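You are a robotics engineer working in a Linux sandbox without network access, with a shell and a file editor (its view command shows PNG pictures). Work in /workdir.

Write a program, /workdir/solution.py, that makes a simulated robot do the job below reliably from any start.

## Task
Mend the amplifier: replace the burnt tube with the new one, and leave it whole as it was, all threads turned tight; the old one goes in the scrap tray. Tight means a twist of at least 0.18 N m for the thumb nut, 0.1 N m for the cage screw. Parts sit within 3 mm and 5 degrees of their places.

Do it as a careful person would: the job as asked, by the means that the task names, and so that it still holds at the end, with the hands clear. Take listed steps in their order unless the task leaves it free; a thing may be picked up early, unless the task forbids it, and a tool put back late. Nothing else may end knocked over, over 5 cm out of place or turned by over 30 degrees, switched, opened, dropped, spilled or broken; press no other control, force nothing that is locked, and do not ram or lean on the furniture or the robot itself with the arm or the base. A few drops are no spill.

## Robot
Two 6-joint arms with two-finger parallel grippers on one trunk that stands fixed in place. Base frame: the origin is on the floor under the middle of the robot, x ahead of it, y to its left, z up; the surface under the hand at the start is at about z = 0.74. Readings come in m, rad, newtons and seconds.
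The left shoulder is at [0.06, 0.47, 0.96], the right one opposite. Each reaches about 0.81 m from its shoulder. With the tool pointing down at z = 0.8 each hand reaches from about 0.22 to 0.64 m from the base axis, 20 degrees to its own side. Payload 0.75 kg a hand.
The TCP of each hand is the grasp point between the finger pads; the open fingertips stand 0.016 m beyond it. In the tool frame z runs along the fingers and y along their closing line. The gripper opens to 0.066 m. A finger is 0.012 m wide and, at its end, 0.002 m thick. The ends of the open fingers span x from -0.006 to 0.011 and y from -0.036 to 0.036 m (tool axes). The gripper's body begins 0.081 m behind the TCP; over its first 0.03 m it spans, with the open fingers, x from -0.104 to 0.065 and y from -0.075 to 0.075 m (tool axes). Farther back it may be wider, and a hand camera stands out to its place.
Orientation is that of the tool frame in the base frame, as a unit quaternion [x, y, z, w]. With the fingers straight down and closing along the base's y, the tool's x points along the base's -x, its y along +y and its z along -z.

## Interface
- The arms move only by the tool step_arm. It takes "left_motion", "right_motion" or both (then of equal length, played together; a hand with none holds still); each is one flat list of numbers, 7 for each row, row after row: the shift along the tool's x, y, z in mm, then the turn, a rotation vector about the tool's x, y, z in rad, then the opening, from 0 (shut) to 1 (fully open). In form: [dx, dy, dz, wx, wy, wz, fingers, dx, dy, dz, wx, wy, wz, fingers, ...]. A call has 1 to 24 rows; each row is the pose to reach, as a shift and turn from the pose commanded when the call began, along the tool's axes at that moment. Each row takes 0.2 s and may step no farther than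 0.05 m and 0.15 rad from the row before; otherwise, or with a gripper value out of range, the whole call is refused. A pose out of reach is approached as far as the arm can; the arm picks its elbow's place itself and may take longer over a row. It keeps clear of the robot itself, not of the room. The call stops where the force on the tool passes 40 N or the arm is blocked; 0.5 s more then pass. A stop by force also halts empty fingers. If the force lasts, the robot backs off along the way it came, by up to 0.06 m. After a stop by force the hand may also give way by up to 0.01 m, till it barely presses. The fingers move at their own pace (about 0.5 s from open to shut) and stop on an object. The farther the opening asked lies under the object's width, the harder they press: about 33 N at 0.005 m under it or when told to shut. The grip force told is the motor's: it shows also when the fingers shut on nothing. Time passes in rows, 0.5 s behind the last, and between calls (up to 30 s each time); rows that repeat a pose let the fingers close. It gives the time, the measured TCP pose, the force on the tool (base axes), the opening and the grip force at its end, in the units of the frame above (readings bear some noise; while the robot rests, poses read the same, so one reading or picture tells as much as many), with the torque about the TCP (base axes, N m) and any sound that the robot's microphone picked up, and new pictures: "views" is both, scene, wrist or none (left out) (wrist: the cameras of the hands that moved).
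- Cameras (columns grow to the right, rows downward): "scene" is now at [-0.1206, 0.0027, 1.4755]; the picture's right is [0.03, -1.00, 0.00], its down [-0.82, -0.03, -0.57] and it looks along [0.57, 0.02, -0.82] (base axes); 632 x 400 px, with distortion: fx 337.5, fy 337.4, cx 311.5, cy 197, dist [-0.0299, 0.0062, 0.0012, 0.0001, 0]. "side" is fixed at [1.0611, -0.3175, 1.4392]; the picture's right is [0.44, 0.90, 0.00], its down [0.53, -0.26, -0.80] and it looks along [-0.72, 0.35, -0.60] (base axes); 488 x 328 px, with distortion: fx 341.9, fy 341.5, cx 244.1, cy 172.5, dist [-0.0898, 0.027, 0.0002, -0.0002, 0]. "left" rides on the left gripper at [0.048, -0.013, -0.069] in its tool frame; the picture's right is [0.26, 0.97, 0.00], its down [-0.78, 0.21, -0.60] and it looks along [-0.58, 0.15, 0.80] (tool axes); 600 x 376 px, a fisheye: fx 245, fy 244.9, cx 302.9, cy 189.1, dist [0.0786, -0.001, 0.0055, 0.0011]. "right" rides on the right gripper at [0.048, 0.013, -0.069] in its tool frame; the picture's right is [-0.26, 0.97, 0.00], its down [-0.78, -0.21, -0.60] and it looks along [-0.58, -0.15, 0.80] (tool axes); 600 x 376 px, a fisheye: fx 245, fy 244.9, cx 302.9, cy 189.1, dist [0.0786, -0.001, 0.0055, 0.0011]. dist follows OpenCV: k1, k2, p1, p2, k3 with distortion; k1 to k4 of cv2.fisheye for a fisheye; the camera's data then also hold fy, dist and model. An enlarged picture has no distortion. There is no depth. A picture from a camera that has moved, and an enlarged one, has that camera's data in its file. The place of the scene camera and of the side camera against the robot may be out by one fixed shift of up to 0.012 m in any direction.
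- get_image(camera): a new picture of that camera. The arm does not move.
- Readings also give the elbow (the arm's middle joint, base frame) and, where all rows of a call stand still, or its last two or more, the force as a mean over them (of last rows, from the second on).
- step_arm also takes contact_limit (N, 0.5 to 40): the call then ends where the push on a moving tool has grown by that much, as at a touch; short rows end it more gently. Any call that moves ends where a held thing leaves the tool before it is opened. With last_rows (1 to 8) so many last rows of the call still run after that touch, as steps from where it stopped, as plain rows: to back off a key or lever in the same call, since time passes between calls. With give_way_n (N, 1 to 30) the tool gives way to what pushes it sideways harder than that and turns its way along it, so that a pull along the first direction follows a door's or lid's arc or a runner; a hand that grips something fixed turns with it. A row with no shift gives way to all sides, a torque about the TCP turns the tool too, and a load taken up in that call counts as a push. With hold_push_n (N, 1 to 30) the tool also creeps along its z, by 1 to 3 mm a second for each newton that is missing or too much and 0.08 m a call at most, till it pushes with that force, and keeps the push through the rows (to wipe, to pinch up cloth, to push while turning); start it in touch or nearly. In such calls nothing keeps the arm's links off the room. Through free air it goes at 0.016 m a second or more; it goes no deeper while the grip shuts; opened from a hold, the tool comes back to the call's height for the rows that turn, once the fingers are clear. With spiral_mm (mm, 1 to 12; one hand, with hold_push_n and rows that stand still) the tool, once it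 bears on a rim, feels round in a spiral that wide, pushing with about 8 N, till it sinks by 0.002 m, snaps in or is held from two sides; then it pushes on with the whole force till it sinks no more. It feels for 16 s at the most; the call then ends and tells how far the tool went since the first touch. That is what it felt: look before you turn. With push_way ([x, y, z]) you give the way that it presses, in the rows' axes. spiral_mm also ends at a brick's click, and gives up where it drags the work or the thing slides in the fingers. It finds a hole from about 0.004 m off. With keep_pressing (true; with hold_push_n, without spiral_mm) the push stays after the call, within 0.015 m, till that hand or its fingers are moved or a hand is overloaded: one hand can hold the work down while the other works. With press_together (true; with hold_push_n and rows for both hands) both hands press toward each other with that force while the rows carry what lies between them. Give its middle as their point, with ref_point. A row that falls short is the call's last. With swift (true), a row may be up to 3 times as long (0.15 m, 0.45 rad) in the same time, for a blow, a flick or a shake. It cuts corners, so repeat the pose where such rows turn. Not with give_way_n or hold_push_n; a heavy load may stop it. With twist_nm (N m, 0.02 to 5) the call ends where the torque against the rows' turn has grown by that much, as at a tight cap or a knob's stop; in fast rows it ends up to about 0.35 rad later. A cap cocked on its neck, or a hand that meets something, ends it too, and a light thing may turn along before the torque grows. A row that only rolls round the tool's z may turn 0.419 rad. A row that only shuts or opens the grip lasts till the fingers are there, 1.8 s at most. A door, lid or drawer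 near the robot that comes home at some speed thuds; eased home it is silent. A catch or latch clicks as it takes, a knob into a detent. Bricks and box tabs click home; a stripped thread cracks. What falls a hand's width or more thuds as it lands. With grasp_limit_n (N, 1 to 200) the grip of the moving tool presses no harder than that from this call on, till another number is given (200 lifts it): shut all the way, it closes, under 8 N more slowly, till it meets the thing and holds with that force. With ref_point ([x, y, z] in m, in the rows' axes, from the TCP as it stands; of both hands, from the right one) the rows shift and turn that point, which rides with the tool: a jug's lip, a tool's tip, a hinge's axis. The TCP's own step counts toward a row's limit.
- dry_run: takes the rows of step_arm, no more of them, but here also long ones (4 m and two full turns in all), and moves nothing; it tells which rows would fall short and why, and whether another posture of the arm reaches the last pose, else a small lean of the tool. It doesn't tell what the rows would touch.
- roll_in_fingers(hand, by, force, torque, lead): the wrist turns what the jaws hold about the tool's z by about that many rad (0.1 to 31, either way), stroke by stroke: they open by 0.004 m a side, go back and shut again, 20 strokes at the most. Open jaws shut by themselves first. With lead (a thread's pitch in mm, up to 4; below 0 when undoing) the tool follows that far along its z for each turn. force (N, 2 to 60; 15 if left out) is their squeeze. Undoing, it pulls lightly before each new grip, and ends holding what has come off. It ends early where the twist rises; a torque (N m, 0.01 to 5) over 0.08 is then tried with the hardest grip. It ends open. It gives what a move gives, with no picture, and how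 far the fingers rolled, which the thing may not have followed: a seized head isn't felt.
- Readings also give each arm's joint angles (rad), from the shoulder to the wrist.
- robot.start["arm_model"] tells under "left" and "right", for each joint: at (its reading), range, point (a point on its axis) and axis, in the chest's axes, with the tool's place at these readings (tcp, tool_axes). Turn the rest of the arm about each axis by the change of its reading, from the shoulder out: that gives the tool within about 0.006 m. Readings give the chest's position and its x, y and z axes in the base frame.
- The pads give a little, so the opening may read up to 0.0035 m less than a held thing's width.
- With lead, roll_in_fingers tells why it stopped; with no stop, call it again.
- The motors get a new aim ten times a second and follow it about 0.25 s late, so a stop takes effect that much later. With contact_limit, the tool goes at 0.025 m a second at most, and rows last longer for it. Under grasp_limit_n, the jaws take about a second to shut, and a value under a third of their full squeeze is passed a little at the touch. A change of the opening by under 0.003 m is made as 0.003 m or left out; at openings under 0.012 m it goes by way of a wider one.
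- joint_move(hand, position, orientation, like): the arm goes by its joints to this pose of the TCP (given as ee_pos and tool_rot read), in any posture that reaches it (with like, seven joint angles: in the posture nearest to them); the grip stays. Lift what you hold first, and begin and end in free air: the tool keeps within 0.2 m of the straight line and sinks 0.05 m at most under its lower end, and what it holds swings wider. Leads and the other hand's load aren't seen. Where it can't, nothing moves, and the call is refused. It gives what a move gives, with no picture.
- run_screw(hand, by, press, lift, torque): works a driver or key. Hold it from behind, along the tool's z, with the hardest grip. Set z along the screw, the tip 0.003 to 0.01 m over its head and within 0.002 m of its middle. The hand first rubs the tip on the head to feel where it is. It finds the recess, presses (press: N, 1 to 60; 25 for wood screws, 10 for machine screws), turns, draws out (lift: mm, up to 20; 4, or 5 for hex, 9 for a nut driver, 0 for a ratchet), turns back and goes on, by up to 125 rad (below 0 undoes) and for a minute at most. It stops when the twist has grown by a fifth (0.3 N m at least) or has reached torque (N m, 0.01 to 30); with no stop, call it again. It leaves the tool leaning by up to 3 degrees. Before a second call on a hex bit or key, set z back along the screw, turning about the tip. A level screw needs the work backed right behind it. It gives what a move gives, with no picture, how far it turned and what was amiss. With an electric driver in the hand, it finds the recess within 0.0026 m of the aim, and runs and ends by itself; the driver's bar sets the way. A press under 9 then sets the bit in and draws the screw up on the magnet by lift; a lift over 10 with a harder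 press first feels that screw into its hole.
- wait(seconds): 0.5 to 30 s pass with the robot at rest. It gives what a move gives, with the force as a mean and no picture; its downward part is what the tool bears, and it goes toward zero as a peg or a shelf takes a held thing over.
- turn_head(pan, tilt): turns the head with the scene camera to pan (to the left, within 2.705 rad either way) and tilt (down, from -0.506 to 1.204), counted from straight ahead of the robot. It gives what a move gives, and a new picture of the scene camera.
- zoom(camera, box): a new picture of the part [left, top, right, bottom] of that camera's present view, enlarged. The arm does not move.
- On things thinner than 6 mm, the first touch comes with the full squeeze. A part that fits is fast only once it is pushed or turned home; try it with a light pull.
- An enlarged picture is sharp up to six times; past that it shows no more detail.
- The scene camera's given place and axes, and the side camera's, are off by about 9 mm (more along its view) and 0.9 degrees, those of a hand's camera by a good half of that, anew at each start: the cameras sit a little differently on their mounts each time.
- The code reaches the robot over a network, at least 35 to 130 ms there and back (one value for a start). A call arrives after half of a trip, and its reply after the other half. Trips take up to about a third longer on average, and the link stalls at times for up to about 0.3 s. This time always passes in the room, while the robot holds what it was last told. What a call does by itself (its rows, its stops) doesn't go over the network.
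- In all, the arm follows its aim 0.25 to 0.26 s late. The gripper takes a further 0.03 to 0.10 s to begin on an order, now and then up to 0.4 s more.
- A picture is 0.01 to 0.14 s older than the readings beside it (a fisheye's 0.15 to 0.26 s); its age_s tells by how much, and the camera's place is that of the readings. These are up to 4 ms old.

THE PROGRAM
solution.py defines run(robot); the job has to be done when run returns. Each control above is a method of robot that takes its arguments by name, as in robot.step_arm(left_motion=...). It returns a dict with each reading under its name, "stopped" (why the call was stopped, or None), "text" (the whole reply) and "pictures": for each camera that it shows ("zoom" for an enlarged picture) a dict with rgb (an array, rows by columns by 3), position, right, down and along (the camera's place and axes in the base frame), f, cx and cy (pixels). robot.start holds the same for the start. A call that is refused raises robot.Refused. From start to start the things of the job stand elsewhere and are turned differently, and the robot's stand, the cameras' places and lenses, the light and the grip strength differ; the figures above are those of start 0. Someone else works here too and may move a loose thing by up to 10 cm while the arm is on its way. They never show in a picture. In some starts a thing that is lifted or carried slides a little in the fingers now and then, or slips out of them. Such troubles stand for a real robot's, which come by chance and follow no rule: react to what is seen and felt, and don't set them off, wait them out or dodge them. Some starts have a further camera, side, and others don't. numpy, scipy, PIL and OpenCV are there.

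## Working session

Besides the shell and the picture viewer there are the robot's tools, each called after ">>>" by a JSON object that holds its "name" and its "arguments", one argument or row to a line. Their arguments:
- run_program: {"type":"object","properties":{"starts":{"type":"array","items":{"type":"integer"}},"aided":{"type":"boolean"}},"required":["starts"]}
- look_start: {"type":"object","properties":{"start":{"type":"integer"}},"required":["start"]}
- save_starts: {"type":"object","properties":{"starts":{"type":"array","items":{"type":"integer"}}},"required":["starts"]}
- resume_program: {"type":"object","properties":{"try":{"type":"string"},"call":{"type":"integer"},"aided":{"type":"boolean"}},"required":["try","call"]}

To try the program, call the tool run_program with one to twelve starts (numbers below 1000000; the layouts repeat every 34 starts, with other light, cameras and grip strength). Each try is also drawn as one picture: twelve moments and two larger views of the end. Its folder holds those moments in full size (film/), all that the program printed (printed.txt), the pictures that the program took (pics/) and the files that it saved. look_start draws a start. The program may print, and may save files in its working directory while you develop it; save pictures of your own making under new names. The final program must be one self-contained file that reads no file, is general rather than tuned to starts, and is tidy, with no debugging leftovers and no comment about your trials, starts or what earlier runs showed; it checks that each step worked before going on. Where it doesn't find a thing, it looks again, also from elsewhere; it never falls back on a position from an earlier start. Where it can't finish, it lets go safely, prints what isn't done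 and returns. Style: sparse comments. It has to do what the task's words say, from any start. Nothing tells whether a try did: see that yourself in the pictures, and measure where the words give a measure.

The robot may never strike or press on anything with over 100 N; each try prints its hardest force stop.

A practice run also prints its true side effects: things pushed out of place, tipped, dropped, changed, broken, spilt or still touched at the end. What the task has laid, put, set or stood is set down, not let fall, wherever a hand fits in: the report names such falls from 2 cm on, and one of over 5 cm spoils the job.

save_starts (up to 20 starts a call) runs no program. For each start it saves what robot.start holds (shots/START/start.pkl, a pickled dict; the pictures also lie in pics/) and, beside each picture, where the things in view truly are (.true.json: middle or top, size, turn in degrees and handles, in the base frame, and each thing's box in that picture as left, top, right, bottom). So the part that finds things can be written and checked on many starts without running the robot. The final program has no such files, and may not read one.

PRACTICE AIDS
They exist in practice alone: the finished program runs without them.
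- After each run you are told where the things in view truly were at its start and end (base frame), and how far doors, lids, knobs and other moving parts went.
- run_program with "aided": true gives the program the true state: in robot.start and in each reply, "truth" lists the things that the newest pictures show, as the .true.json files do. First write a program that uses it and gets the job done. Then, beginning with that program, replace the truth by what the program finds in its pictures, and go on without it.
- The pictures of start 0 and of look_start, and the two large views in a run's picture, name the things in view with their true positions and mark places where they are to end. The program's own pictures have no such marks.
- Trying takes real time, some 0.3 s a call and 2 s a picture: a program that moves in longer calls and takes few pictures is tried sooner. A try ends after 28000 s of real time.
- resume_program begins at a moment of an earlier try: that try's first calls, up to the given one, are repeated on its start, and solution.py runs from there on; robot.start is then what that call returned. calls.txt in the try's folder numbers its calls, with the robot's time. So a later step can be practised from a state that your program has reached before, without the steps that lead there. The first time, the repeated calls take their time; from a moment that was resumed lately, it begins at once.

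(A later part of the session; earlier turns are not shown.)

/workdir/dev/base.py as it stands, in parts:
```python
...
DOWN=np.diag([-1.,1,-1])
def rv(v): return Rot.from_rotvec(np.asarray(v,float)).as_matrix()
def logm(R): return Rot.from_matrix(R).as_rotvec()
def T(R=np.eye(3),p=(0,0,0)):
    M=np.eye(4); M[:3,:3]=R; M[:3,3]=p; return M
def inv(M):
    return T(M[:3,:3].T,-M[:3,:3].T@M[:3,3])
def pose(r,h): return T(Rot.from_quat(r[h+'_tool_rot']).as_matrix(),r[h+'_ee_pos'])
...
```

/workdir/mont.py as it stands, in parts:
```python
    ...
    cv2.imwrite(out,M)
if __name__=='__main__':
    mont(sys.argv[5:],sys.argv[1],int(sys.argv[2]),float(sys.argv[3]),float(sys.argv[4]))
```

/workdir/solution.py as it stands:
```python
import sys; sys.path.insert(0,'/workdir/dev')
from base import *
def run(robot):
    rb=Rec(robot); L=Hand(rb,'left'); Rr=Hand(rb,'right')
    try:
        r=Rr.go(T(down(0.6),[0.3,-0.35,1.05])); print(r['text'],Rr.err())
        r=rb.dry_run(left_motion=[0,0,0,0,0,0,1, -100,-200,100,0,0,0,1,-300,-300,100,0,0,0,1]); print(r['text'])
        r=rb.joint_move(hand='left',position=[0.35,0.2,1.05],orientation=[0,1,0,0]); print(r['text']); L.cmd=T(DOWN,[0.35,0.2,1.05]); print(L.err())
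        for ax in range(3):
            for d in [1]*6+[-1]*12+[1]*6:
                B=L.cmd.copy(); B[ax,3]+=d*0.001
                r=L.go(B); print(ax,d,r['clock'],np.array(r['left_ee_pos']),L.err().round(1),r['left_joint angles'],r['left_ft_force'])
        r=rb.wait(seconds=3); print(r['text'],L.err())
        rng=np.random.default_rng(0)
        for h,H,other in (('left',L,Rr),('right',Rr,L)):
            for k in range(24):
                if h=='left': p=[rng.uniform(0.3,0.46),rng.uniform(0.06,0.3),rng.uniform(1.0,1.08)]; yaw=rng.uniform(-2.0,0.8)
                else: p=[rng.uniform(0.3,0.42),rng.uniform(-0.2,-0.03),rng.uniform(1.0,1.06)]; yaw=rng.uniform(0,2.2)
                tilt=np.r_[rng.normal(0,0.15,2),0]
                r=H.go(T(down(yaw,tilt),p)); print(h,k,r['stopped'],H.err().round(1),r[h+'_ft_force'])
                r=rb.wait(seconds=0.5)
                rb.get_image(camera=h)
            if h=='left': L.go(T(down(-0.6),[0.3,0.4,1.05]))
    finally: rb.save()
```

View /workdir/v/a.png

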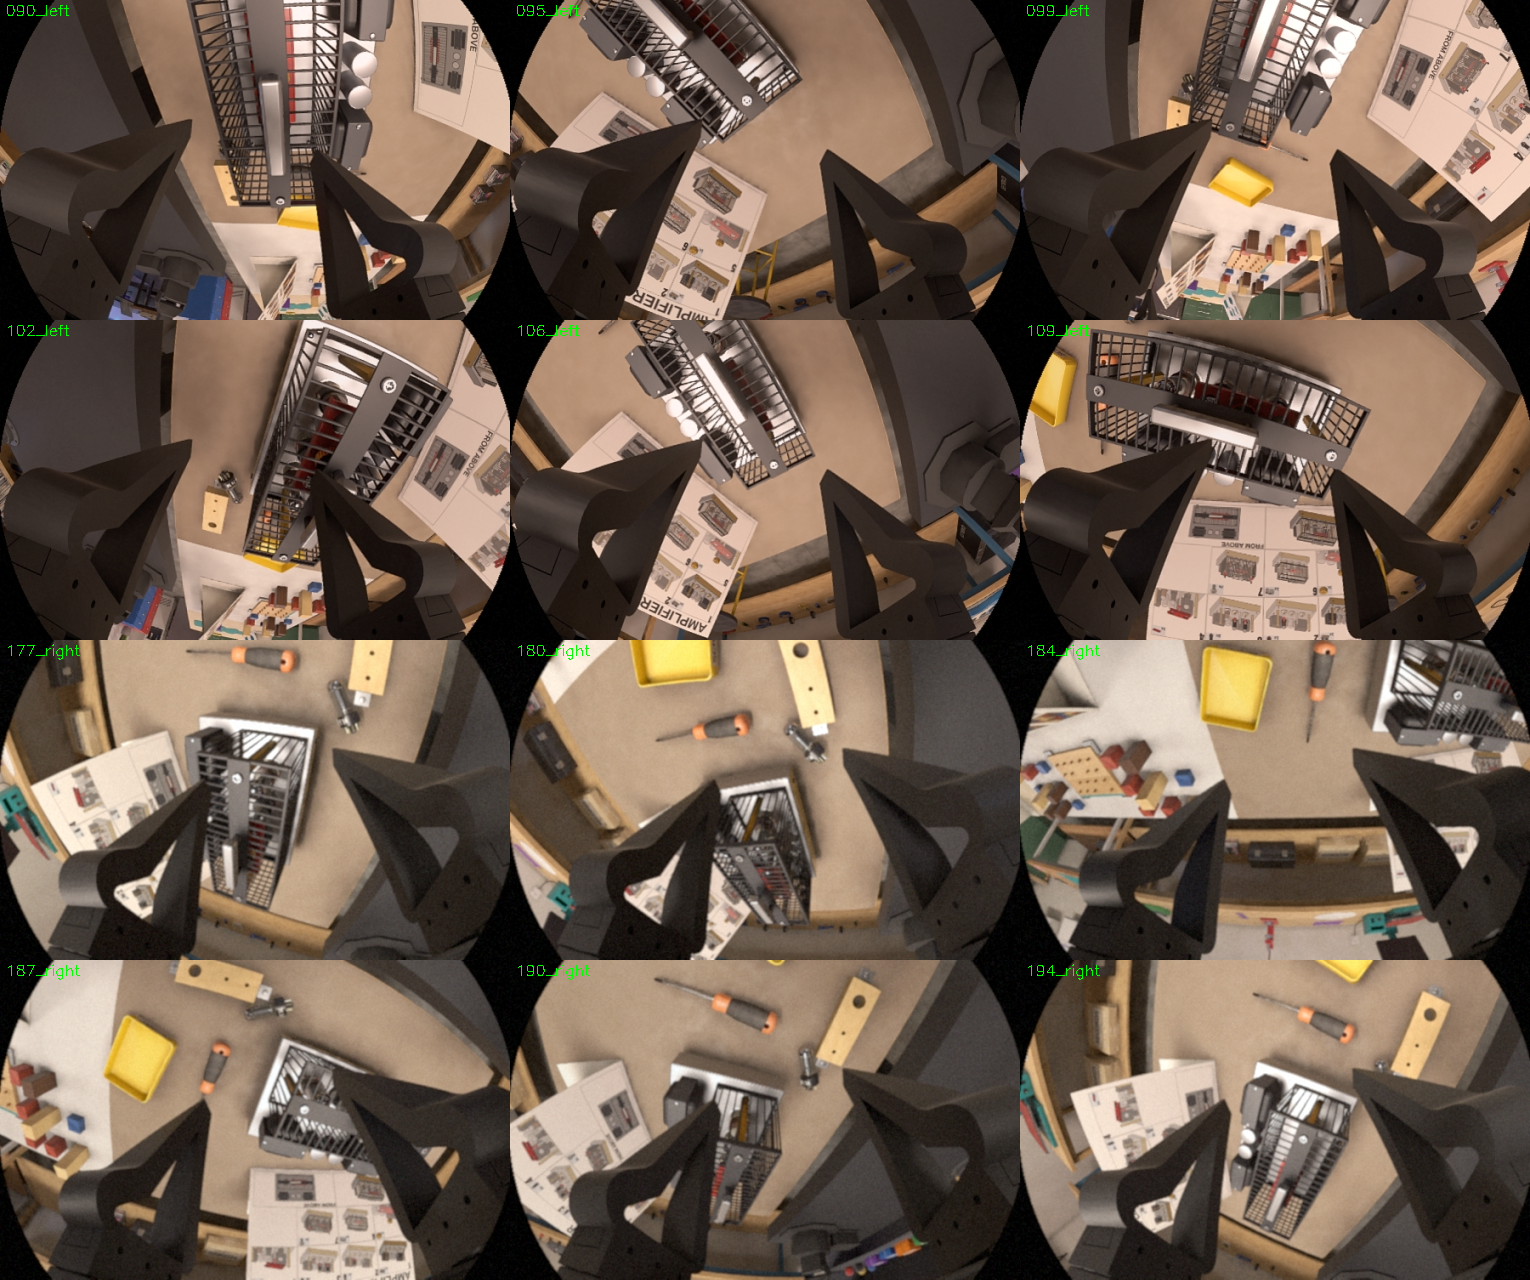

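```bash
cd /workdir; cat >> dev/base.py <<'EOF'

def cam_pose(p): 
    R=np.array([p['right'],p['down'],p['along']],float).T
    u,_,vt=np.linalg.svd(R); return T(u@vt,p['position'])
def proj(p,X):
    """camera-frame points to pixels"""
    X=np.asarray(X,float); m=p.get('model'); fy=p.get('fy',p['f'])
    if m=='fisheye':
        r=np.hypot(X[...,0],X[...,1])+1e-12; t=np.arctan2(r,X[...,2]); k=p['dist']; t2=t*t
        s=t*(1+t2*(k[0]+t2*(k[1]+t2*(k[2]+t2*k[3]))))/r
        x,y=X[...,0]*s,X[...,1]*s
    else:
        z=np.maximum(X[...,2],1e-4); x,y=X[...,0]/z,X[...,1]/z
        if m=='radial':
            k=p['dist']; r2=np.minimum(x*x+y*y,2.5); s=1+r2*(k[0]+r2*(k[1]+r2*k[4]))
            x,y=x*s+2*k[2]*x*y+k[3]*(r2+2*x*x),y*s+k[2]*(r2+2*y*y)+2*k[3]*x*y
    return np.stack([x*p['f']+p['cx'],y*fy+p['cy']],-1)
def rays(p,uv):
    uv=np.asarray(uv,float); m=p.get('model')
    x=(uv[...,0]-p['cx'])/p['f']; y=(uv[...,1]-p['cy'])/p.get('fy',p['f'])
    if m=='fisheye':
        d=np.hypot(x,y)+1e-12; t=d.copy(); k=p['dist']
        for _ in range(12):
            t2=t*t; t=t-(t*(1+t2*(k[0]+t2*(k[1]+t2*(k[2]+t2*k[3]))))-d)/(1+t2*(3*k[0]+t2*(5*k[1]+t2*(7*k[2]+t2*9*k[3]))))
        return np.stack([x/d*np.sin(t),y/d*np.sin(t),np.cos(t)],-1)
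    X=np.stack([x,y,np.ones_like(x)],-1)
    if m=='radial':
        for _ in range(8):
            X[...,:2]+=(uv-proj(p,X))/p['f']
    return X/np.linalg.norm(X,axis=-1,keepdims=True)
def ap(M,X): return np.asarray(X,float)@M[:3,:3].T+M[:3,3]
def load(run):
    import glob
    return pickle.load(open(glob.glob(f'/workdir/runs/{run:03d}_*/log.pkl')[0],'rb'))
EOF
cat > dev/sfm.py <<'EOF'
import sys; sys.path.insert(0,'/workdir/dev')
from base import *
from scipy.optimize import least_squares
from scipy.sparse import lil_matrix
L=load(4); V=[]
for n,kw,r in L:
    if 'left_ee_pos' in r: last=r
    if n=='get_image': V.append((kw['camera'],r['pictures'][kw['camera']],last))
sift=cv2.SIFT_create(contrastThreshold=0.015)
F=[]
for h in ('left','right'):
    st=np.stack([cv2.cvtColor(p['rgb'],cv2.COLOR_RGB2GRAY) for c,p,_ in V if c==h]).astype(float)
    m=((st.std(0)<14)&(st.mean(0)<75)).astype(np.uint8); m=cv2.dilate(cv2.morphologyEx(m,cv2.MORPH_OPEN,np.ones((3,3))),np.ones((9,9)))
    for c,p,_ in V:
        if c!=h: continue
        g=cv2.resize(cv2.cvtColor(p['rgb'],cv2.COLOR_RGB2GRAY),None,fx=2,fy=2,interpolation=cv2.INTER_CUBIC)
        k,d=sift.detectAndCompute(g,255*(1-cv2.resize(m,None,fx=2,fy=2)))
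        uv=(np.array([x.pt for x in k])-0.5)/2-0.125; d=np.sqrt(d/d.sum(1,keepdims=True))
        F.append((rays(p,uv),d))
P=[cam_pose(p) for _,p,_ in V]
M=[]
for i in range(len(V)):
    for j in range(i):
        if V[i][0]!=V[j][0] and np.linalg.norm(P[i][:3,3]-P[j][:3,3])>0.25: continue
        S=F[i][1]@F[j][1].T; b=S.argmax(1); s=np.partition(S,-2,axis=1); d1=np.sqrt(np.maximum(2-2*s[:,-1],0)); d2=np.sqrt(2-2*s[:,-2])
        a=np.where((d1<0.75*d2)&(S.argmax(0)[b]==np.arange(len(b))))[0]; b=b[a]
        if len(a)<25: continue
        ra,rb=F[i][0][a],F[j][0][b]; ok=(ra[:,2]>0.3)&(rb[:,2]>0.3); a,b,ra,rb=a[ok],b[ok],ra[ok],rb[ok]
        E,m=cv2.findEssentialMat(ra[:,:2]/ra[:,2:],rb[:,:2]/rb[:,2:],np.eye(3),cv2.USAC_MAGSAC,0.999,0.004)
        if m is None or m.sum()<20: continue
        m=m.ravel()>0; M.append((i,j,a[m],b[m]))
print(len(M),sum(len(m[2]) for m in M))
par={}
def find(x):
    while par.setdefault(x,x)!=x: par[x]=par[par[x]]; x=par[x]
    return x
for i,j,a,b in M:
    for x,y in zip(a,b): par[find((i,x))]=find((j,y))
tr={}
for x in list(par): tr.setdefault(find(x),[]).append(x)
tr=[t for t in tr.values() if len(t)>=3 and len(set(i for i,_ in t))==len(t)]
print(len(tr))
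pickle.dump((V,[[(i,F[i][0][k]) for i,k in t] for t in tr]),open('/workdir/dev/tracks.pkl','wb'))
EOF
time python3 dev/sfm.py
cat > dev/ba.py <<'EOF'
import sys; sys.path.insert(0,'/workdir/dev')
from base import *
import scipy.sparse as sp, scipy.sparse.linalg as sl
def skew(v):
    z=np.zeros(v.shape[:-1]); return np.stack([np.stack([z,-v[...,2],v[...,1]],-1),np.stack([v[...,2],z,-v[...,0]],-1),np.stack([-v[...,1],v[...,0],z],-1)],-2)
def tri(C,D):
    A=np.eye(3)-D[:,:,None]*D[:,None,:]; return np.linalg.solve(A.sum(0)+1e-9*np.eye(3),(A@C[:,:,None]).sum(0))[:,0]
def ba(P0,tr,iters=40,sp0=0.01,sr0=0.06,fixed={}):
    P=np.array(P0).copy(); P0=np.array(P0); n=len(P)
    X=np.array([tri(np.array([P[i][:3,3] for i,_ in t]),np.array([P[i][:3,:3]@d for i,d in t])) for t in tr])
    for k,t in enumerate(tr):
        i,d=t[0]; w=P[i][:3,:3]@d; z=np.clip((X[k]-P[i][:3,3])@w,0.12,1.5); X[k]=P[i][:3,3]+z*w
    ci=np.array([i for t in tr for i,_ in t]); pi=np.array([k for k,t in enumerate(tr) for _ in t]); D=np.array([d for t in tr for _,d in t])
    for it in range(iters):
        w=X[pi]-P[ci,:3,3]; l=np.linalg.norm(w,axis=1,keepdims=True); w=w/l; o=np.einsum('nij,nj->ni',P[ci,:3,:3],D)
        r=w-o; e=np.linalg.norm(r,axis=1); s=max(0.002,0.05*0.8**it); W=1/np.sqrt(1+(e/s)**2)/s
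        JX=(np.eye(3)-w[:,:,None]*w[:,None,:])/l[:,:,None]; J=np.concatenate([-JX,skew(o),JX],2)*W[:,None,None]
        cols=np.concatenate([ci[:,None]*6+np.arange(6),6*n+pi[:,None]*3+np.arange(3)],1)
        A=sp.csr_matrix((J.ravel(),(np.repeat(np.arange(len(r)*3),9),np.repeat(cols[:,None,:],3,1).ravel())),shape=(len(r)*3,6*n+3*len(X)))
        pr=np.r_[np.tile([sp0**-2]*3+[sr0**-2]*3,n),np.zeros(3*len(X))]
        r0=np.r_[np.concatenate([np.r_[P[i,:3,3]-P0[i,:3,3],logm(P[i,:3,:3]@P0[i,:3,:3].T)] for i in range(n)]),np.zeros(3*len(X))]
        for k,x in fixed.items(): pr[6*n+3*k:6*n+3*k+3]=1e9; r0[6*n+3*k:6*n+3*k+3]=X[k]-x
        H=(A.T@A+sp.diags(pr+np.r_[np.zeros(6*n),np.full(3*len(X),30.)])).tocsc(); dx=-sl.spsolve(H,A.T@(r*W[:,None]).ravel()+pr*r0)
        for i in range(n): P[i,:3,3]+=dx[6*i:6*i+3]; P[i,:3,:3]=rv(dx[6*i+3:6*i+6])@P[i,:3,:3]
        X+=dx[6*n:].reshape(-1,3)
    print('median err px',np.median(e)*245,(e<0.004).mean())
    return P,X,np.bincount(ci[e<0.004],minlength=n)
if __name__=='__main__':
    V,tr=pickle.load(open('/workdir/dev/tracks.pkl','rb'))
    P0=[cam_pose(p) for _,p,_ in V]
    P,X,cnt=ba(P0,tr)
    pickle.dump((P,X,cnt),open('/workdir/dev/ba.pkl','wb'))
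    for i in range(len(V)):
        h=V[i][0]; tool=pose(V[i][2],h); tt=P[i]@inv(P0[i])@tool
        print(h,cnt[i],'cam',((P[i]-P0[i])[:3,3]*1000).round(1),np.degrees(logm(P[i][:3,:3]@P0[i][:3,:3].T)).round(2),'tcp',((tt-tool)[:3,3]*1000).round(1),np.array(V[i][2][h+'_joint angles']).round(2))
EOF
time python3 dev/ba.py
```

```text
565 63575
3848
median err px 0.19543441104906398 0.9083768423970799
left 161 cam [ 8.3  5.5 -1. ] [ 0.01  2.27 -0.87] tcp [ 4.9  5.7 -0.5] [ 0.75  0.45  0.    1.14  0.09  1.55 -1.2 ]
left 515 cam [ -1.4 -10.3   4.2] [-0.25  2.51 -0.69] tcp [ -4.2 -11.    2.8] [0.57 0.18 0.   1.45 0.08 1.5  1.18]
left 527 cam [ 3.1  7.  -2.1] [ 0.34  2.17 -1.54] tcp [-0.7  6.9 -3.2] [ 0.8   0.84  0.    0.26  0.03  1.96 -0.64]
left 443 cam [6.7 5.8 1.6] [ 0.14  2.31 -0.52] tcp [3.5 5.9 1.3] [ 0.78  0.22  0.    1.54  0.11  1.39 -0.84]
left 493 cam [-0.4 -9.2  2.2] [-0.02  2.69 -1.07] tcp [-3.1 -9.6  1.2] [0.73 0.35 0.   1.04 0.08 1.74 1.54]
left 605 cam [-3.7 -3.7  4.1] [ 0.06  2.62 -0.77] tcp [-6.8 -4.1  2.2] [0.73 0.43 0.   1.14 0.02 1.64 0.8 ]
left 431 cam [5.1 0.4 2.5] [-0.38  2.   -0.91] tcp [ 1.9 -0.4  2.1] [ 0.43  0.11  0.    1.46  0.27  1.71 -0.5 ]
left 387 cam [-1.2 -7.8  3.6] [ 0.07  2.63 -1.09] tcp [-3.4 -7.9  3.1] [0.75 0.72 0.   0.63 0.08 2.16 1.32]
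left 579 cam [8.1 2.5 3.2] [ 0.    2.29 -0.74] tcp [4.7 2.3 2.5] [ 0.68 -0.05  0.    1.66  0.06  1.63 -0.6 ]
left 687 cam [-3.  -1.8  3. ] [ 0.28  2.82 -0.76] tcp [-6.3 -2.1  0.7] [0.9  0.26 0.   1.34 0.03 1.36 1.17]
left 467 cam [-3.3  2.2  3.3] [ 0.34  2.65 -0.69] tcp [-6.5  2.1  1. ] [ 0.9   0.42  0.    1.19 -0.05  1.57  0.58]
left 756 cam [10.8  1.6  2.9] [-0.19  2.23 -0.58] tcp [7.5 1.4 3.1] [ 0.59 -0.04  0.    1.76  0.06  1.53 -1.07]
left 632 cam [ 0.9 -1.4  3.7] [ 0.13  2.42 -0.31] tcp [-1.9 -1.5  1.4] [ 0.73 -0.02  0.    1.71 -0.33  1.51  0.  ]
left 782 cam [-2.5  0.4  0.6] [ 0.04  2.46 -0.98] tcp [-5.7 -0.4 -1.6] [ 0.69  0.44  0.    0.98 -0.09  1.7   0.11]
left 260 cam [  1.  -11.3   4.6] [-0.16  2.63 -0.73] tcp [ -1.7 -11.7   3.8] [0.64 0.24 0.   1.34 0.06 1.8  1.3 ]
left 516 cam [ -2.9 -11.3   4.3] [-0.4   2.31 -0.41] tcp [ -5.4 -12.1   2.5] [0.43 0.15 0.   1.64 0.01 1.27 0.9 ]
left 477 cam [ 0.2 -8.   4. ] [-0.23  2.51 -0.76] tcp [-2.5 -9.   1.7] [ 0.59 -0.33  0.    1.93  0.04  1.28  0.94]
left 673 cam [-2.3 -3.6  2.6] [-0.07  2.36 -0.35] tcp [-4.9 -4.1  0.2] [ 0.58  0.09  0.    1.62 -0.22  1.37  0.18]
left 545 cam [11.8  3.4  1.1] [ 0.02  2.28 -0.66] tcp [8.5 3.5 1.3] [ 0.74 -0.09  0.    1.75  0.08  1.46 -1.13]
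left 710 cam [9.6 2.2 0. ] [-0.01  2.28 -1.24] tcp [5.7 2.4 0.4] [ 0.71  0.56  0.    0.74 -0.09  2.08 -1.09]
left 540 cam [-2.2  1.1  0.9] [ 0.36  2.61 -0.7 ] tcp [-5.   0.7 -1.8] [ 0.9   0.16  0.    1.37 -0.17  1.53  0.52]
left 767 cam [0.2 4.9 0.9] [ 0.21  2.41 -0.81] tcp [-3.3  4.7 -0.7] [ 0.78  0.57  0.    0.93 -0.09  1.63 -0.36]
left 675 cam [-0.4  1.   3.5] [ 0.08  2.42 -0.67] tcp [-3.7  0.6  1.9] [ 0.71  0.47  0.    1.11 -0.14  1.74 -0.1 ]
left 577 cam [-3.3 -1.1  2.3] [ 0.12  2.48 -1.28] tcp [-6.2 -1.9  0.5] [ 0.72  0.78  0.    0.46 -0.11  2.09  0.38]
right 281 cam [3.5 4.9 5.1] [-1.66 -2.6   2.33] tcp [4.8 3.8 4.7] [ 1.08  0.48  0.    1.09 -0.28  1.48 -0.71]
right 140 cam [5.2 3.  0.9] [-1.43 -2.45  3.12] tcp [5.6 2.8 0.9] [ 0.99  0.15  0.    1.6  -0.1   1.34 -0.43]
right 306 cam [-8.6 -1.8 -6.7] [-2.03 -2.23  2.23] tcp [-6.1 -1.5 -4.1] [ 0.74  0.24  0.    1.28 -0.12  1.49  0.61]
right 356 cam [-4.8 -1.2 -6.5] [-0.6  -1.85  0.02] tcp [-2.3 -2.  -5.5] [0.86 0.85 0.   0.25 0.16 2.16 0.38]
right 155 cam [ 3.6  5.5 -2.6] [-2.43 -2.14  2.26] tcp [ 3.8  2.1 -5.6] [ 0.68  0.4   0.    1.18  0.15  1.54 -1.4 ]
right 183 cam [1.6 6.5 3.6] [-2.4  -2.32  1.84] tcp [3.1 3.9 2.2] [ 0.92  0.44  0.    1.03 -0.27  1.52 -1.09]
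right 171 cam [ 0.9  3.7 -1.1] [-2.11 -1.59  2.49] tcp [ 1.7  1.7 -1.7] [ 0.73  0.4   0.    1.22 -0.09  1.66 -0.64]
right 300 cam [ 2.1 -2.2 -3.6] [-1.61 -2.72  2.32] tcp [ 3.  -2.6 -3.5] [ 0.89  0.37  0.    1.22  0.09  1.4  -0.3 ]
right 344 cam [ 1.4  1.3 -2.5] [-2.17 -2.    2.44] tcp [ 2.1  0.4 -2.5] [ 0.77  0.07  0.    1.52 -0.1   1.48 -0.37]
right 285 cam [-7.6 -2.9 -5.8] [-2.02 -2.4   2.46] tcp [-5.5 -2.2 -3.5] [ 0.78  0.32  0.    1.26 -0.08  1.37  0.47]
right 292 cam [-6.8 -0.7 -5.2] [-1.31 -2.39  1.77] tcp [-3.7 -0.5 -2.7] [ 0.87  0.37  0.    1.05 -0.09  1.73  0.8 ]
right 247 cam [-1.6 -3.1 -4.2] [-1.47 -3.09  3.38] tcp [-1.7 -1.  -2.3] [ 0.96  0.09  0.    1.74 -0.01  0.93  0.2 ]
right 320 cam [-7.7 -1.3 -4.6] [-1.58 -2.28  1.45] tcp [-5.2 -1.2 -1.8] [ 0.89  0.53  0.    0.8  -0.22  1.74  0.67]
right 283 cam [-7.8 -2.9 -5.8] [-1.81 -2.5   2.45] tcp [-5.4 -2.3 -3.3] [ 0.8   0.36  0.    1.22 -0.06  1.41  0.56]
right 217 cam [2.1 5.5 2. ] [-2.14 -1.88  2.33] tcp [3.1 3.6 1.4] [ 0.87  0.36  0.    1.21 -0.24  1.6  -0.75]
right 323 cam [3.4 9.4 5.9] [-1.67 -2.33  2.26] tcp [5.3 7.7 5.5] [ 1.11  0.39  0.    1.18 -0.39  1.61 -0.94]
right 345 cam [ 0.9  0.6 -3.7] [-1.87 -1.88  1.61] tcp [ 2.2 -1.  -4.1] [ 0.76  0.42  0.    1.    0.    1.78 -0.46]
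right 270 cam [-2.5 -4.3 -6.8] [-1.37 -3.29  3.03] tcp [-1.7 -2.6 -4.6] [0.95 0.13 0.   1.63 0.09 1.   0.29]
right 227 cam [-6.3 -0.  -5.4] [-1.19 -2.2   1.87] tcp [-3.1  0.  -3.3] [ 0.84  0.34  0.    1.13 -0.04  1.8   0.74]
right 253 cam [ -7.4  -3.5 -10.3] [-2.4  -2.63  2.62] tcp [-6.2 -2.9 -8.6] [0.66 0.05 0.   1.62 0.14 1.11 0.23]
right 210 cam [-9.8  0.3 -8. ] [-2.06 -2.48  3.02] tcp [-6.6  1.2 -5.1] [ 0.73  0.02  0.    1.7  -0.05  1.23  0.85]
right 331 cam [5.6 6.  2.3] [-1.92 -2.94  2.37] tcp [6.6 4.  0.6] [ 1.    0.13  0.    1.47 -0.12  1.3  -1.04]
right 282 cam [-0.4  2.9  3.2] [-2.06 -2.    1.12] tcp [1.3 1.  3. ] [ 0.94  0.7   0.    0.59 -0.3   1.78 -0.69]
right 334 cam [-0.7  6.1  6. ] [-2.35 -2.1   2.8 ] tcp [-0.2  5.8  6.1] [ 0.98  0.37  0.    1.32 -0.51  1.32 -0.51]
real	0m38.719s
user	1m6.601s
sys	0m4.546s

real	1m23.186s
user	1m20.996s
sys	0m2.368s
```

```bash
cd /workdir; cat >> dev/base.py <<'EOF'
JI=[0,1,3,4,5,6]
class Kin:
    def __init__(s,start,h):
        m=start['arm_model'][h]; s.h=h; c=np.array(start['chest position']); A=np.array(start['chest axes']).T
        s.q0=np.array(m['at'])[JI]; s.pt=np.array(m['point'])[JI]@A.T+c; ax=np.array(m['axis'])[JI]@A.T; s.ax=ax/np.linalg.norm(ax,axis=1,keepdims=True)
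        u,_,vt=np.linalg.svd(A@np.array(m['tool_axes']).T); s.T0=T(u@vt,A@np.array(m['tcp'])+c); s.range=np.array(m['range'])[JI]
    def fk(s,q):
        M=np.eye(4); P=[]; A=[]
        for j in range(6):
            P.append(ap(M,s.pt[j])); A.append(M[:3,:3]@s.ax[j]); R=rv(s.ax[j]*(q[j]-s.q0[j])); M=M@T(R,s.pt[j]-R@s.pt[j])
        return M@s.T0,np.array(P),np.array(A)
    def jac(s,q):
        M,P,A=s.fk(q); return M,np.vstack([np.cross(A,M[:3,3]-P).T,A.T])
    def q(s,r): return np.array(r[s.h+'_joint angles'])[JI]
    def ik(s,B,q):
        q=np.array(q,float)
        for _ in range(60):
            M,J=s.jac(q); e=np.r_[B[:3,3]-M[:3,3],logm(B[:3,:3]@M[:3,:3].T)]
            if np.abs(e).max()<1e-6: break
            d=np.linalg.solve(J.T@J+1e-6*np.eye(6),J.T@e); q+=d/max(1,np.abs(d).max()/0.3)
        return q,np.abs(e).max()
    def grav(s,q):
        M,P,A=s.fk(q); C=[(P[1]+P[2])/2,(P[2]+P[4])/2,P[4],(P[4]+M[:3,3])/2]; m=[0.8,0.6,0.3,0.8]; first=[1,2,3,5]
        return np.array([sum(np.cross(c-P[j],[0,0,-9.81*w])@A[j] for c,w,f in zip(C,m,first) if f>=j) for j in range(6)])
EOF
cat > dev/fit.py <<'EOF'
import sys; sys.path.insert(0,'/workdir/dev')
from base import *
from scipy.optimize import least_squares
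V,tr=pickle.load(open('/workdir/dev/tracks.pkl','rb')); P,X,cnt=pickle.load(open('/workdir/dev/ba.pkl','rb'))
st=load(4)[0][2]; K={h:Kin(st,h) for h in ('left','right')}
D=[]
for (h,p,r),Pt in zip(V,P):
    q=K[h].q(r); M,Pj,A=K[h].fk(q); _,J=K[h].jac(q)
    tau=J.T@np.r_[r[h+'_ft_force'],r[h+'_moment']]
    D.append((h,cam_pose(p),Pt,Pj,A,K[h].grav(q),tau,q))
print('fk check',[((K[h].fk(K[h].q(r))[0]-pose(r,h))[:3,3]*1000).round(1) for h,p,r in V[::6]])
print(np.array([d[5] for d in D[:8]])); print(np.array([d[6] for d in D[:8]]))
def model(x,use):
    out=[]; G=T(rv(x[0:3]),x[3:6]); sc=1+x[6]
    for h,C,Pt,Pj,A,g,tau,q in D:
        y=x[7:7+30] if h=='left' else x[37:67]
        d=y[:6]+use[0]*y[6:12]*g+use[1]*y[12:18]*tau+use[2]*y[24:30]*(q-q.mean()*0)
        M=np.eye(4)
        for j in range(6): R=rv(A[j]*d[j]); M=M@T(R,Pj[j]-R@Pj[j])
        E=M@C@T(rv(y[18:21]),y[21:24]); Q=Pt.copy(); Q[:3,3]=(Q[:3,3]-[0.4,0,1.1])*sc; Q=G@Q; Q[:3,3]+=[0.4,0,1.1]
        out.append(np.r_[(E-Q)[:3,3]*1000,np.degrees(logm(E[:3,:3]@Q[:3,:3].T))*4])
    return np.array(out)
for use in ((0,0,0),(1,0,0),(1,1,0),(1,1,1)):
    s=least_squares(lambda x:np.r_[model(x,use).ravel(),x*10],np.zeros(67),loss='soft_l1'); e=model(s.x,use); e[:,3:]/=4
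    print(use,'rms',e[:24].std(0),e[24:].std(0)); print('gauge',np.degrees(s.x[:3]),s.x[3:7])
    for y in (s.x[7:37],s.x[37:]): print(' off',np.degrees(y[:6]).round(2),'g',np.degrees(y[6:12]).round(2),'tau',np.degrees(y[12:18]).round(2),'\n cam',np.degrees(y[18:21]).round(2),(y[21:24]*1000).round(1),'gain',y[24:30])
EOF
time python3 dev/fit.py
```

```text
fk check [array([ 0.3, -0.2,  0.3]), array([ 0.1, -0.2,  0.3]), array([-0.2, -0.6, -0.1]), array([-0.3,  0.1,  0.3]), array([0.1, 0.1, 0.3]), array([ 0.4, -0. ,  0.5]), array([ 0.4, -0.4,  0.1]), array([0. , 0.3, 0.4])]
[[ 0.      7.9228  4.1199 -0.0738  0.      0.    ]
 [ 0.      6.4343  4.1208 -0.0648  0.0065  0.0001]
 [ 0.      9.1759  3.7392 -0.017   0.0616 -0.    ]
 [ 0.      6.6006  4.0431 -0.0804 -0.006   0.0001]
 [ 0.      7.3533  4.0655 -0.0601  0.0069  0.0001]
 [ 0.      7.7616  4.065  -0.0183 -0.0558 -0.    ]
 [ 0.      5.9174  4.0074 -0.2063 -0.1095  0.0003]
 [ 0.      8.7499  3.7372 -0.0469 -0.2855 -0.0002]]
[[ 0.3674  1.1833  4.6684 -0.0494  3.2346  0.0107]
 [-0.1445  0.2283 -3.6589  0.161  -3.1233 -0.0173]
 [-0.1523  0.0213  0.845  -0.0709  1.4897  0.0302]
 [ 0.2028  0.3402 -4.3963  0.2001 -3.1377  0.0276]
 [ 0.4852  1.5824  4.9091  0.0344  3.3115 -0.0509]
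 [ 0.1081 -2.2423 -1.5666  0.0171  0.1149  0.0318]
 [-0.4972 -0.3419 -4.3521  0.3245 -3.195   0.0559]
 [ 0.5418  2.5212  4.8558 -0.0644  3.6818  0.0306]]
(0, 0, 0) rms [0.2747 0.2439 0.4745 0.0247 0.0353 0.0337] [0.3279 0.3249 0.3602 0.033  0.0513 0.0297]
gauge [-0.734  -0.8944  1.4404] [-0.0006  0.0017  0.0077  0.0278]
 off [-0.68 -0.    0.08  1.7   0.52  0.06] g [ 0. -0. -0.  0. -0. -0.] tau [ 0.  0.  0. -0.  0.  0.] 
 cam [0.09 0.13 0.19] [  2.5  -4.1 -10.7] gain [-0. -0. -0.  0. -0. -0.]
 off [ 1.69  0.04  0.3  -4.31 -0.85 -1.1 ] g [ 0.  0.  0.  0. -0.  0.] tau [ 0.  0.  0.  0.  0. -0.] 
 cam [ 0.21  0.88 -0.48] [-7.6  1.1 -7.7] gain [0. 0. 0. 0. 0. 0.]
(1, 0, 0) rms [0.2605 0.2339 0.4481 0.0258 0.0413 0.033 ] [0.3415 0.3152 0.3338 0.0329 0.0532 0.0299]
gauge [-0.7109 -0.8902  1.46  ] [-0.0006  0.0019  0.0075  0.0278]
 off [-0.7  -0.04  0.77  1.69  0.54  0.08] g [-0.    0.   -0.16 -0.09  0.21 -0.01] tau [ 0. -0. -0.  0. -0.  0.] 
 cam [0.09 0.12 0.2 ] [  2.6  -4.2 -10.6] gain [ 0.  0. -0. -0.  0. -0.]
 off [ 1.69  0.21  0.21 -4.3  -0.89 -1.11] g [-0.   -0.02  0.01  0.11 -0.03  0.  ] tau [ 0.  0. -0. -0.  0. -0.] 
 cam [ 0.21  0.88 -0.48] [-7.7  1.1 -7.7] gain [0. 0. 0. 0. 0. 0.]
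(1, 1, 0) rms [0.238  0.2399 0.4348 0.0273 0.0426 0.0322] [0.3261 0.319  0.3427 0.03   0.0505 0.0276]
gauge [-0.714  -0.8867  1.4571] [-0.0005  0.0019  0.0075  0.0278]
 off [-0.7  -0.05  0.54  1.69  0.55  0.09] g [ 0.    0.01 -0.12 -0.1   0.19 -0.01] tau [-0.    0.01 -0.01  0.03  0.01  0.01] 
 cam [0.09 0.11 0.21] [  2.6  -4.2 -10.6] gain [0. 0. 0. 0. 0. 0.]
 off [ 1.69  0.2   0.25 -4.31 -0.89 -1.13] g [ 0.   -0.02  0.    0.13 -0.02  0.  ] tau [ 0.01  0.01 -0.    0.04  0.    0.05] 
 cam [ 0.21  0.87 -0.47] [-7.7  1.2 -7.7] gain [0. 0. 0. 0. 0. 0.]
(1, 1, 1) rms [0.1949 0.2439 0.4099 0.0272 0.0324 0.025 ] [0.2867 0.3009 0.2909 0.0331 0.0419 0.0307]
gauge [-0.7243 -0.9315  1.4779] [-0.0001  0.0018  0.0076  0.0294]
 off [-0.77 -0.15  0.49  1.67  0.21 -0.12] g [-0.    0.02 -0.24 -0.03  0.48 -0.01] tau [-0.    0.01 -0.01  0.02  0.01  0.19] 
 cam [0.09 0.22 0.06] [  2.4  -4.4 -10.4] gain [0.0006 0.003  0.0059 0.0008 0.0043 0.0005]
 off [ 1.61  0.75 -0.84 -4.34 -1.68 -1.22] g [ 0.   -0.13  0.15  1.04  0.63  0.01] tau [ 0.    0.01  0.    0.03 -0.    0.24] 
 cam [ 0.22  0.87 -0.46] [-7.5  1.  -7.5] gain [0.0002 0.0147 0.0058 0.0117 0.0091 0.0002]
real	0m22.440s
user	0m28.544s
sys	0m0.060s
```

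```bash
cd /workdir; cat > dev/fric.py <<'EOF'
import sys; sys.path.insert(0,'/workdir/dev')
from base import *
L=load(4); st=L[0][2]; K=Kin(st,'left'); cmd=None; out=[]
for n,kw,r in L:
    if n=='joint_move': cmd=T(DOWN,kw['position'])
    if n=='step_arm' and cmd is not None and 'left_motion' in kw:
        m=np.array(kw['left_motion'][-7:]); cmd=cmd@T(rv(m[3:6]),m[:3]/1000)
    if cmd is not None and 'left_ee_pos' in r and r['clock']<72:
        q,_=K.ik(pose(r,'left'),K.q(r)); qc,_=K.ik(cmd,q); out.append(np.r_[r['clock'],qc,q])
out=np.array(out)
from PIL import Image, ImageDraw
im=np.full((900,1400,3),255,np.uint8)
for j in range(6):
    for col,a in (((0,0,255),out[:74,1+j]),((255,0,0),out[:74,7+j])):
        y=75+j*150-(a-out[0,1+j])*2500; cv2.polylines(im,[np.c_[np.arange(len(y))*18+20,y].astype(np.int32)],False,col,1,cv2.LINE_AA)
cv2.imwrite('/workdir/v/a.png',im)
print(((out[:,1:7]-out[:,7:])*1000).min(0),((out[:,1:7]-out[:,7:])*1000).max(0))
print(((out[-6:,1:7]-out[-6:,7:])*1000))
EOF
python3 dev/fric.py
```

```text
[ -6.4967 -38.2675 -16.7768  -1.1728  -6.0099  -6.4994] [ 4.1025 -0.2001  2.9469  2.2222  6.4299  8.7912]
[[ -1.4521 -15.5507 -10.5233   0.7812   3.4619  -1.466 ]
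 [ -0.7476 -15.5753 -13.1797  -0.5657   4.68    -0.7343]
 [ -1.6226 -15.2408 -11.9361   0.7773   4.5647  -1.634 ]
 [  0.4055  -6.3076  -9.263    1.5835  -0.4751  -5.925 ]
 [  0.5156  -8.2956  -5.7199   1.5873  -2.0336  -5.9609]
 [ -3.0994 -38.2675  -0.1446  -0.9381   2.1349   8.7912]]
```

View /workdir/v/a.png

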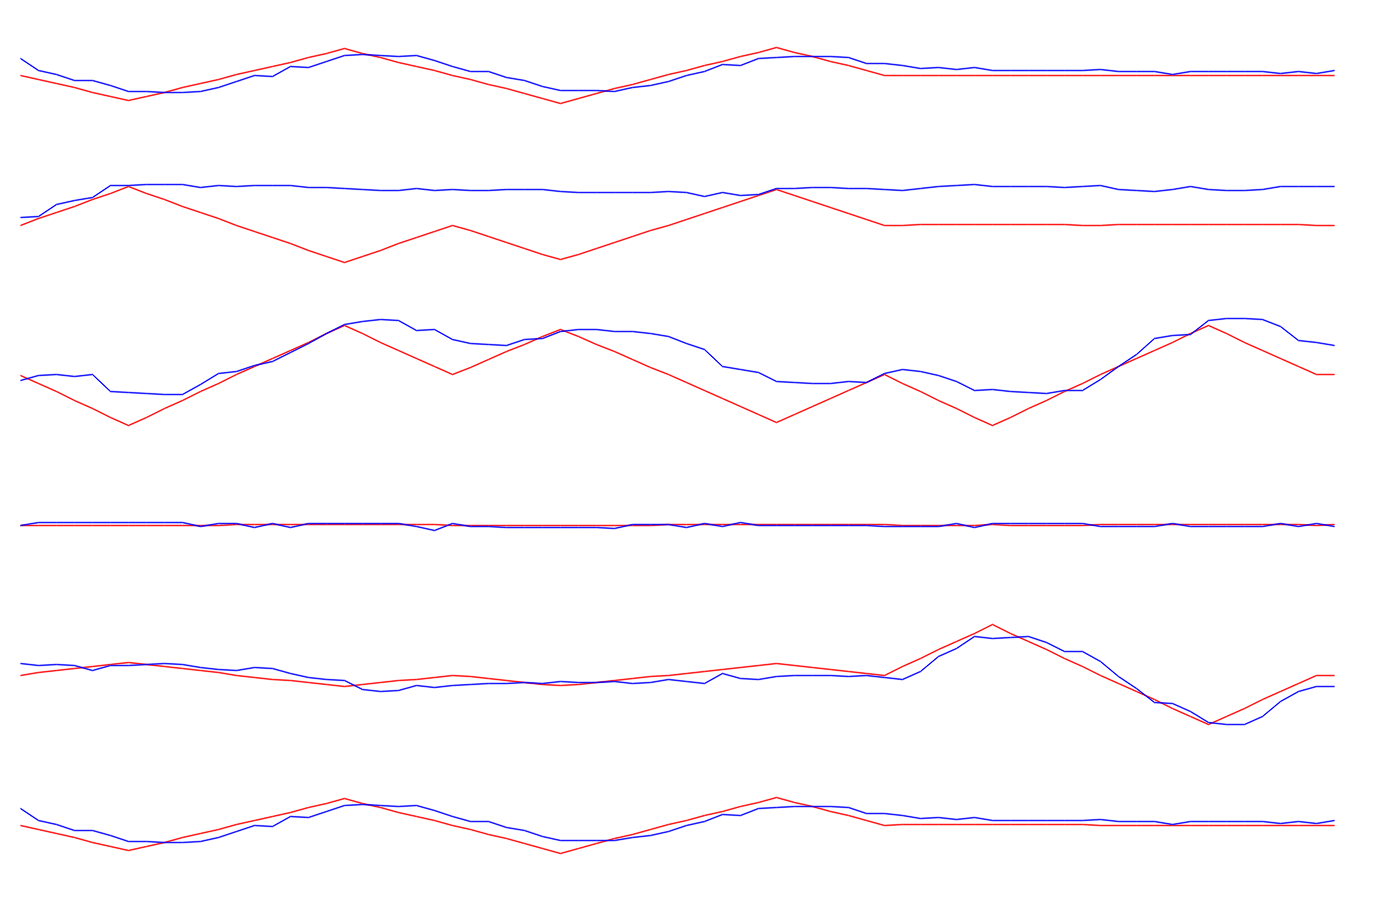

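```bash
cd /workdir; cat > dev/fric2.py <<'EOF'
import sys; sys.path.insert(0,'/workdir/dev')
from base import *
from scipy.optimize import least_squares
L=load(4); st=L[0][2]; K=Kin(st,'left'); cmd=None; D=[]
for n,kw,r in L:
    if n=='joint_move': cmd=T(DOWN,kw['position'])
    if n=='step_arm' and cmd is not None and 'left_motion' in kw:
        m=np.array(kw['left_motion'][-7:]); cmd=cmd@T(rv(m[3:6]),m[:3]/1000)
    if cmd is not None and 'left_ee_pos' in r and r['clock']<72:
        q=K.q(r); q2,_=K.ik(pose(r,'left'),q); qc,_=K.ik(cmd,q); D.append((qc-q,K.jac(q)[1],np.r_[r['left_ft_force'],r['left_moment']]))
E=np.array([d[0] for d in D]); W=np.array([d[2] for d in D]); J=D[10][1]
E=E[:74];W=W[:74]
A=np.c_[E[:,[0,1,2,4]],np.ones(len(E))]
c=np.linalg.lstsq(A,W,rcond=None)[0]; print(c.round(1)); print('res',(A@c-W).std(0))
print(np.linalg.inv(J).round(2))
print('pinv Jp',np.linalg.pinv(J[:3]).round(2))
print(np.c_[E*1000,W][:30].round(2))
EOF
python3 dev/fric2.py
```

```text
[[ 335.5   32.9  112.6   10.9    8.3   -9.7]
 [-340.4  326.1   12.1   -2.5   -1.6   -0.4]
 [ 681.8 -642.4  748.8    4.8    2.2   -1.5]
 [ -64.4   70.4 -123.   -41.3  -51.6   -3. ]
 [  -0.4    0.8    4.7   -0.     0.    -0. ]]
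res [1.8953 1.8047 1.7106 0.0771 0.0796 0.022 ]
[[-1.69 -1.84 -0.    0.37 -0.34 -0.01]
 [ 2.54 -2.34 -0.04  0.47  0.51  0.  ]
 [-3.39  3.12 -3.28 -0.62 -0.67 -0.  ]
 [-0.02 -0.03 -0.   -0.73  0.67  0.01]
 [ 0.85 -0.79  3.32  0.83  0.9   0.  ]
 [-1.69 -1.84 -0.    0.38 -0.35  0.99]]
pinv Jp [[-1.36 -1.48  0.  ]
 [ 1.09 -1.   -1.77]
 [-1.48  1.36 -0.99]
 [-0.68 -0.74 -0.  ]
 [-1.72  1.58  0.26]
 [-0.    0.    0.  ]]
[[ -6.62  -3.     1.94  -1.38  -4.73  -5.4    0.8   -2.     5.6    0.13   0.32   0.06]
 [ -4.34  -0.47  -3.4   -1.38  -2.91  -3.12  -0.4   -0.5    5.5    0.18   0.29   0.06]
 [ -4.05  -3.94  -6.75  -1.39  -2.09  -3.83  -6.2    4.9   -1.3    0.08   0.19   0.06]
 [ -4.75  -1.41 -10.11  -1.39  -1.26  -3.53  -9.6    8.3   -4.3   -0.14  -0.03   0.03]
 [ -4.45  -1.86 -13.49  -1.39  -0.42  -5.23 -10.     8.4   -6.3   -0.12  -0.06   0.04]
 [ -4.14  -3.31  -9.89  -1.39   0.42  -4.92  -9.5    7.8   -4.3   -0.14  -0.02   0.04]
 [ -4.83  -0.75 -13.3   -1.39   1.28  -3.6  -11.6    9.3   -6.3   -0.27  -0.21   0.08]
 [ -3.14  -3.31  -9.89  -1.39   0.42  -1.92  -5.9    3.7   -1.3   -0.04   0.06   0.03]
 [ -1.45  -5.86  -4.49  -1.39  -0.42  -0.23  -2.2    1.1    1.7    0.05   0.08   0.03]
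 [  0.25  -8.41  -3.11   0.61  -1.26   1.47   2.5   -2.     5.     0.1    0.17  -0.01]
 [  1.95 -10.94  -0.75   0.61  -2.09   3.17   4.7   -4.1    6.     0.17   0.25  -0.01]
 [  2.66 -13.47  -3.4    0.62  -2.91   2.88   6.4   -4.9    6.     0.21   0.23  -0.02]
 [  2.38 -16.    -0.06   0.62  -3.73   1.6    6.3   -5.3    3.4    0.11   0.19  -0.03]
 [  2.1  -18.51   0.26   0.62  -4.53   1.32   7.7   -6.4    4.8    0.16   0.22  -0.04]
 [  3.83 -21.02   1.57   0.62  -5.33   3.05   7.9   -6.1    5.8    0.2    0.24  -0.04]
 [  2.57 -23.53   1.86   0.62  -2.12   1.78   8.5   -6.     5.5    0.18   0.25  -0.02]
 [  4.31 -26.02   1.13   0.62  -2.9    3.52  10.    -7.9    5.5    0.19   0.25  -0.03]
 [  2.06 -28.51   1.39   0.62  -1.67   3.27  10.6   -8.1    5.5    0.15   0.23  -0.04]
 [  2.81 -31.     0.64   0.62  -2.43   2.03  11.1   -8.8    5.6    0.18   0.24  -0.01]
 [  1.06 -28.51  -2.61   0.62  -0.67   0.27   9.7   -8.3    5.2    0.2    0.25   0.02]
 [ -0.69 -26.02  -7.87   0.62   0.1   -1.48   6.9   -6.5    1.8    0.14   0.22   0.05]
 [ -2.43 -21.53 -11.14   0.62   2.88  -2.22   0.7   -2.9   -2.    -0.06  -0.03   0.07]
 [ -4.17 -19.02 -12.43   0.62   1.67  -3.95  -4.9    3.2   -6.6   -0.2   -0.18   0.03]
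 [ -2.9  -16.51 -13.74   0.62   2.47  -3.68  -5.     3.9   -6.9   -0.2   -0.13   0.01]
 [ -2.62 -14.   -14.06   0.62   3.27  -3.4   -7.1    6.7   -5.5   -0.17  -0.13   0.03]
 [ -2.47 -16.34  -8.97   0.62   2.53  -3.25  -3.3    2.1   -3.1   -0.1   -0.05   0.06]
 [ -4.33 -18.67  -5.9    0.61   1.79  -5.11  -1.5   -0.8   -1.2   -0.06  -0.08   0.06]
 [ -5.19 -21.    -2.83   0.61   1.05  -3.98   2.8   -3.1    0.5   -0.07  -0.03   0.03]
 [ -5.07 -23.32  -1.79   0.61   0.33  -3.85   8.1   -8.6    5.     0.02   0.06   0.02]
 [ -4.94 -25.63   0.24   0.61  -0.39  -4.73   8.6   -9.7    5.     0.     0.03   0.  ]]
```

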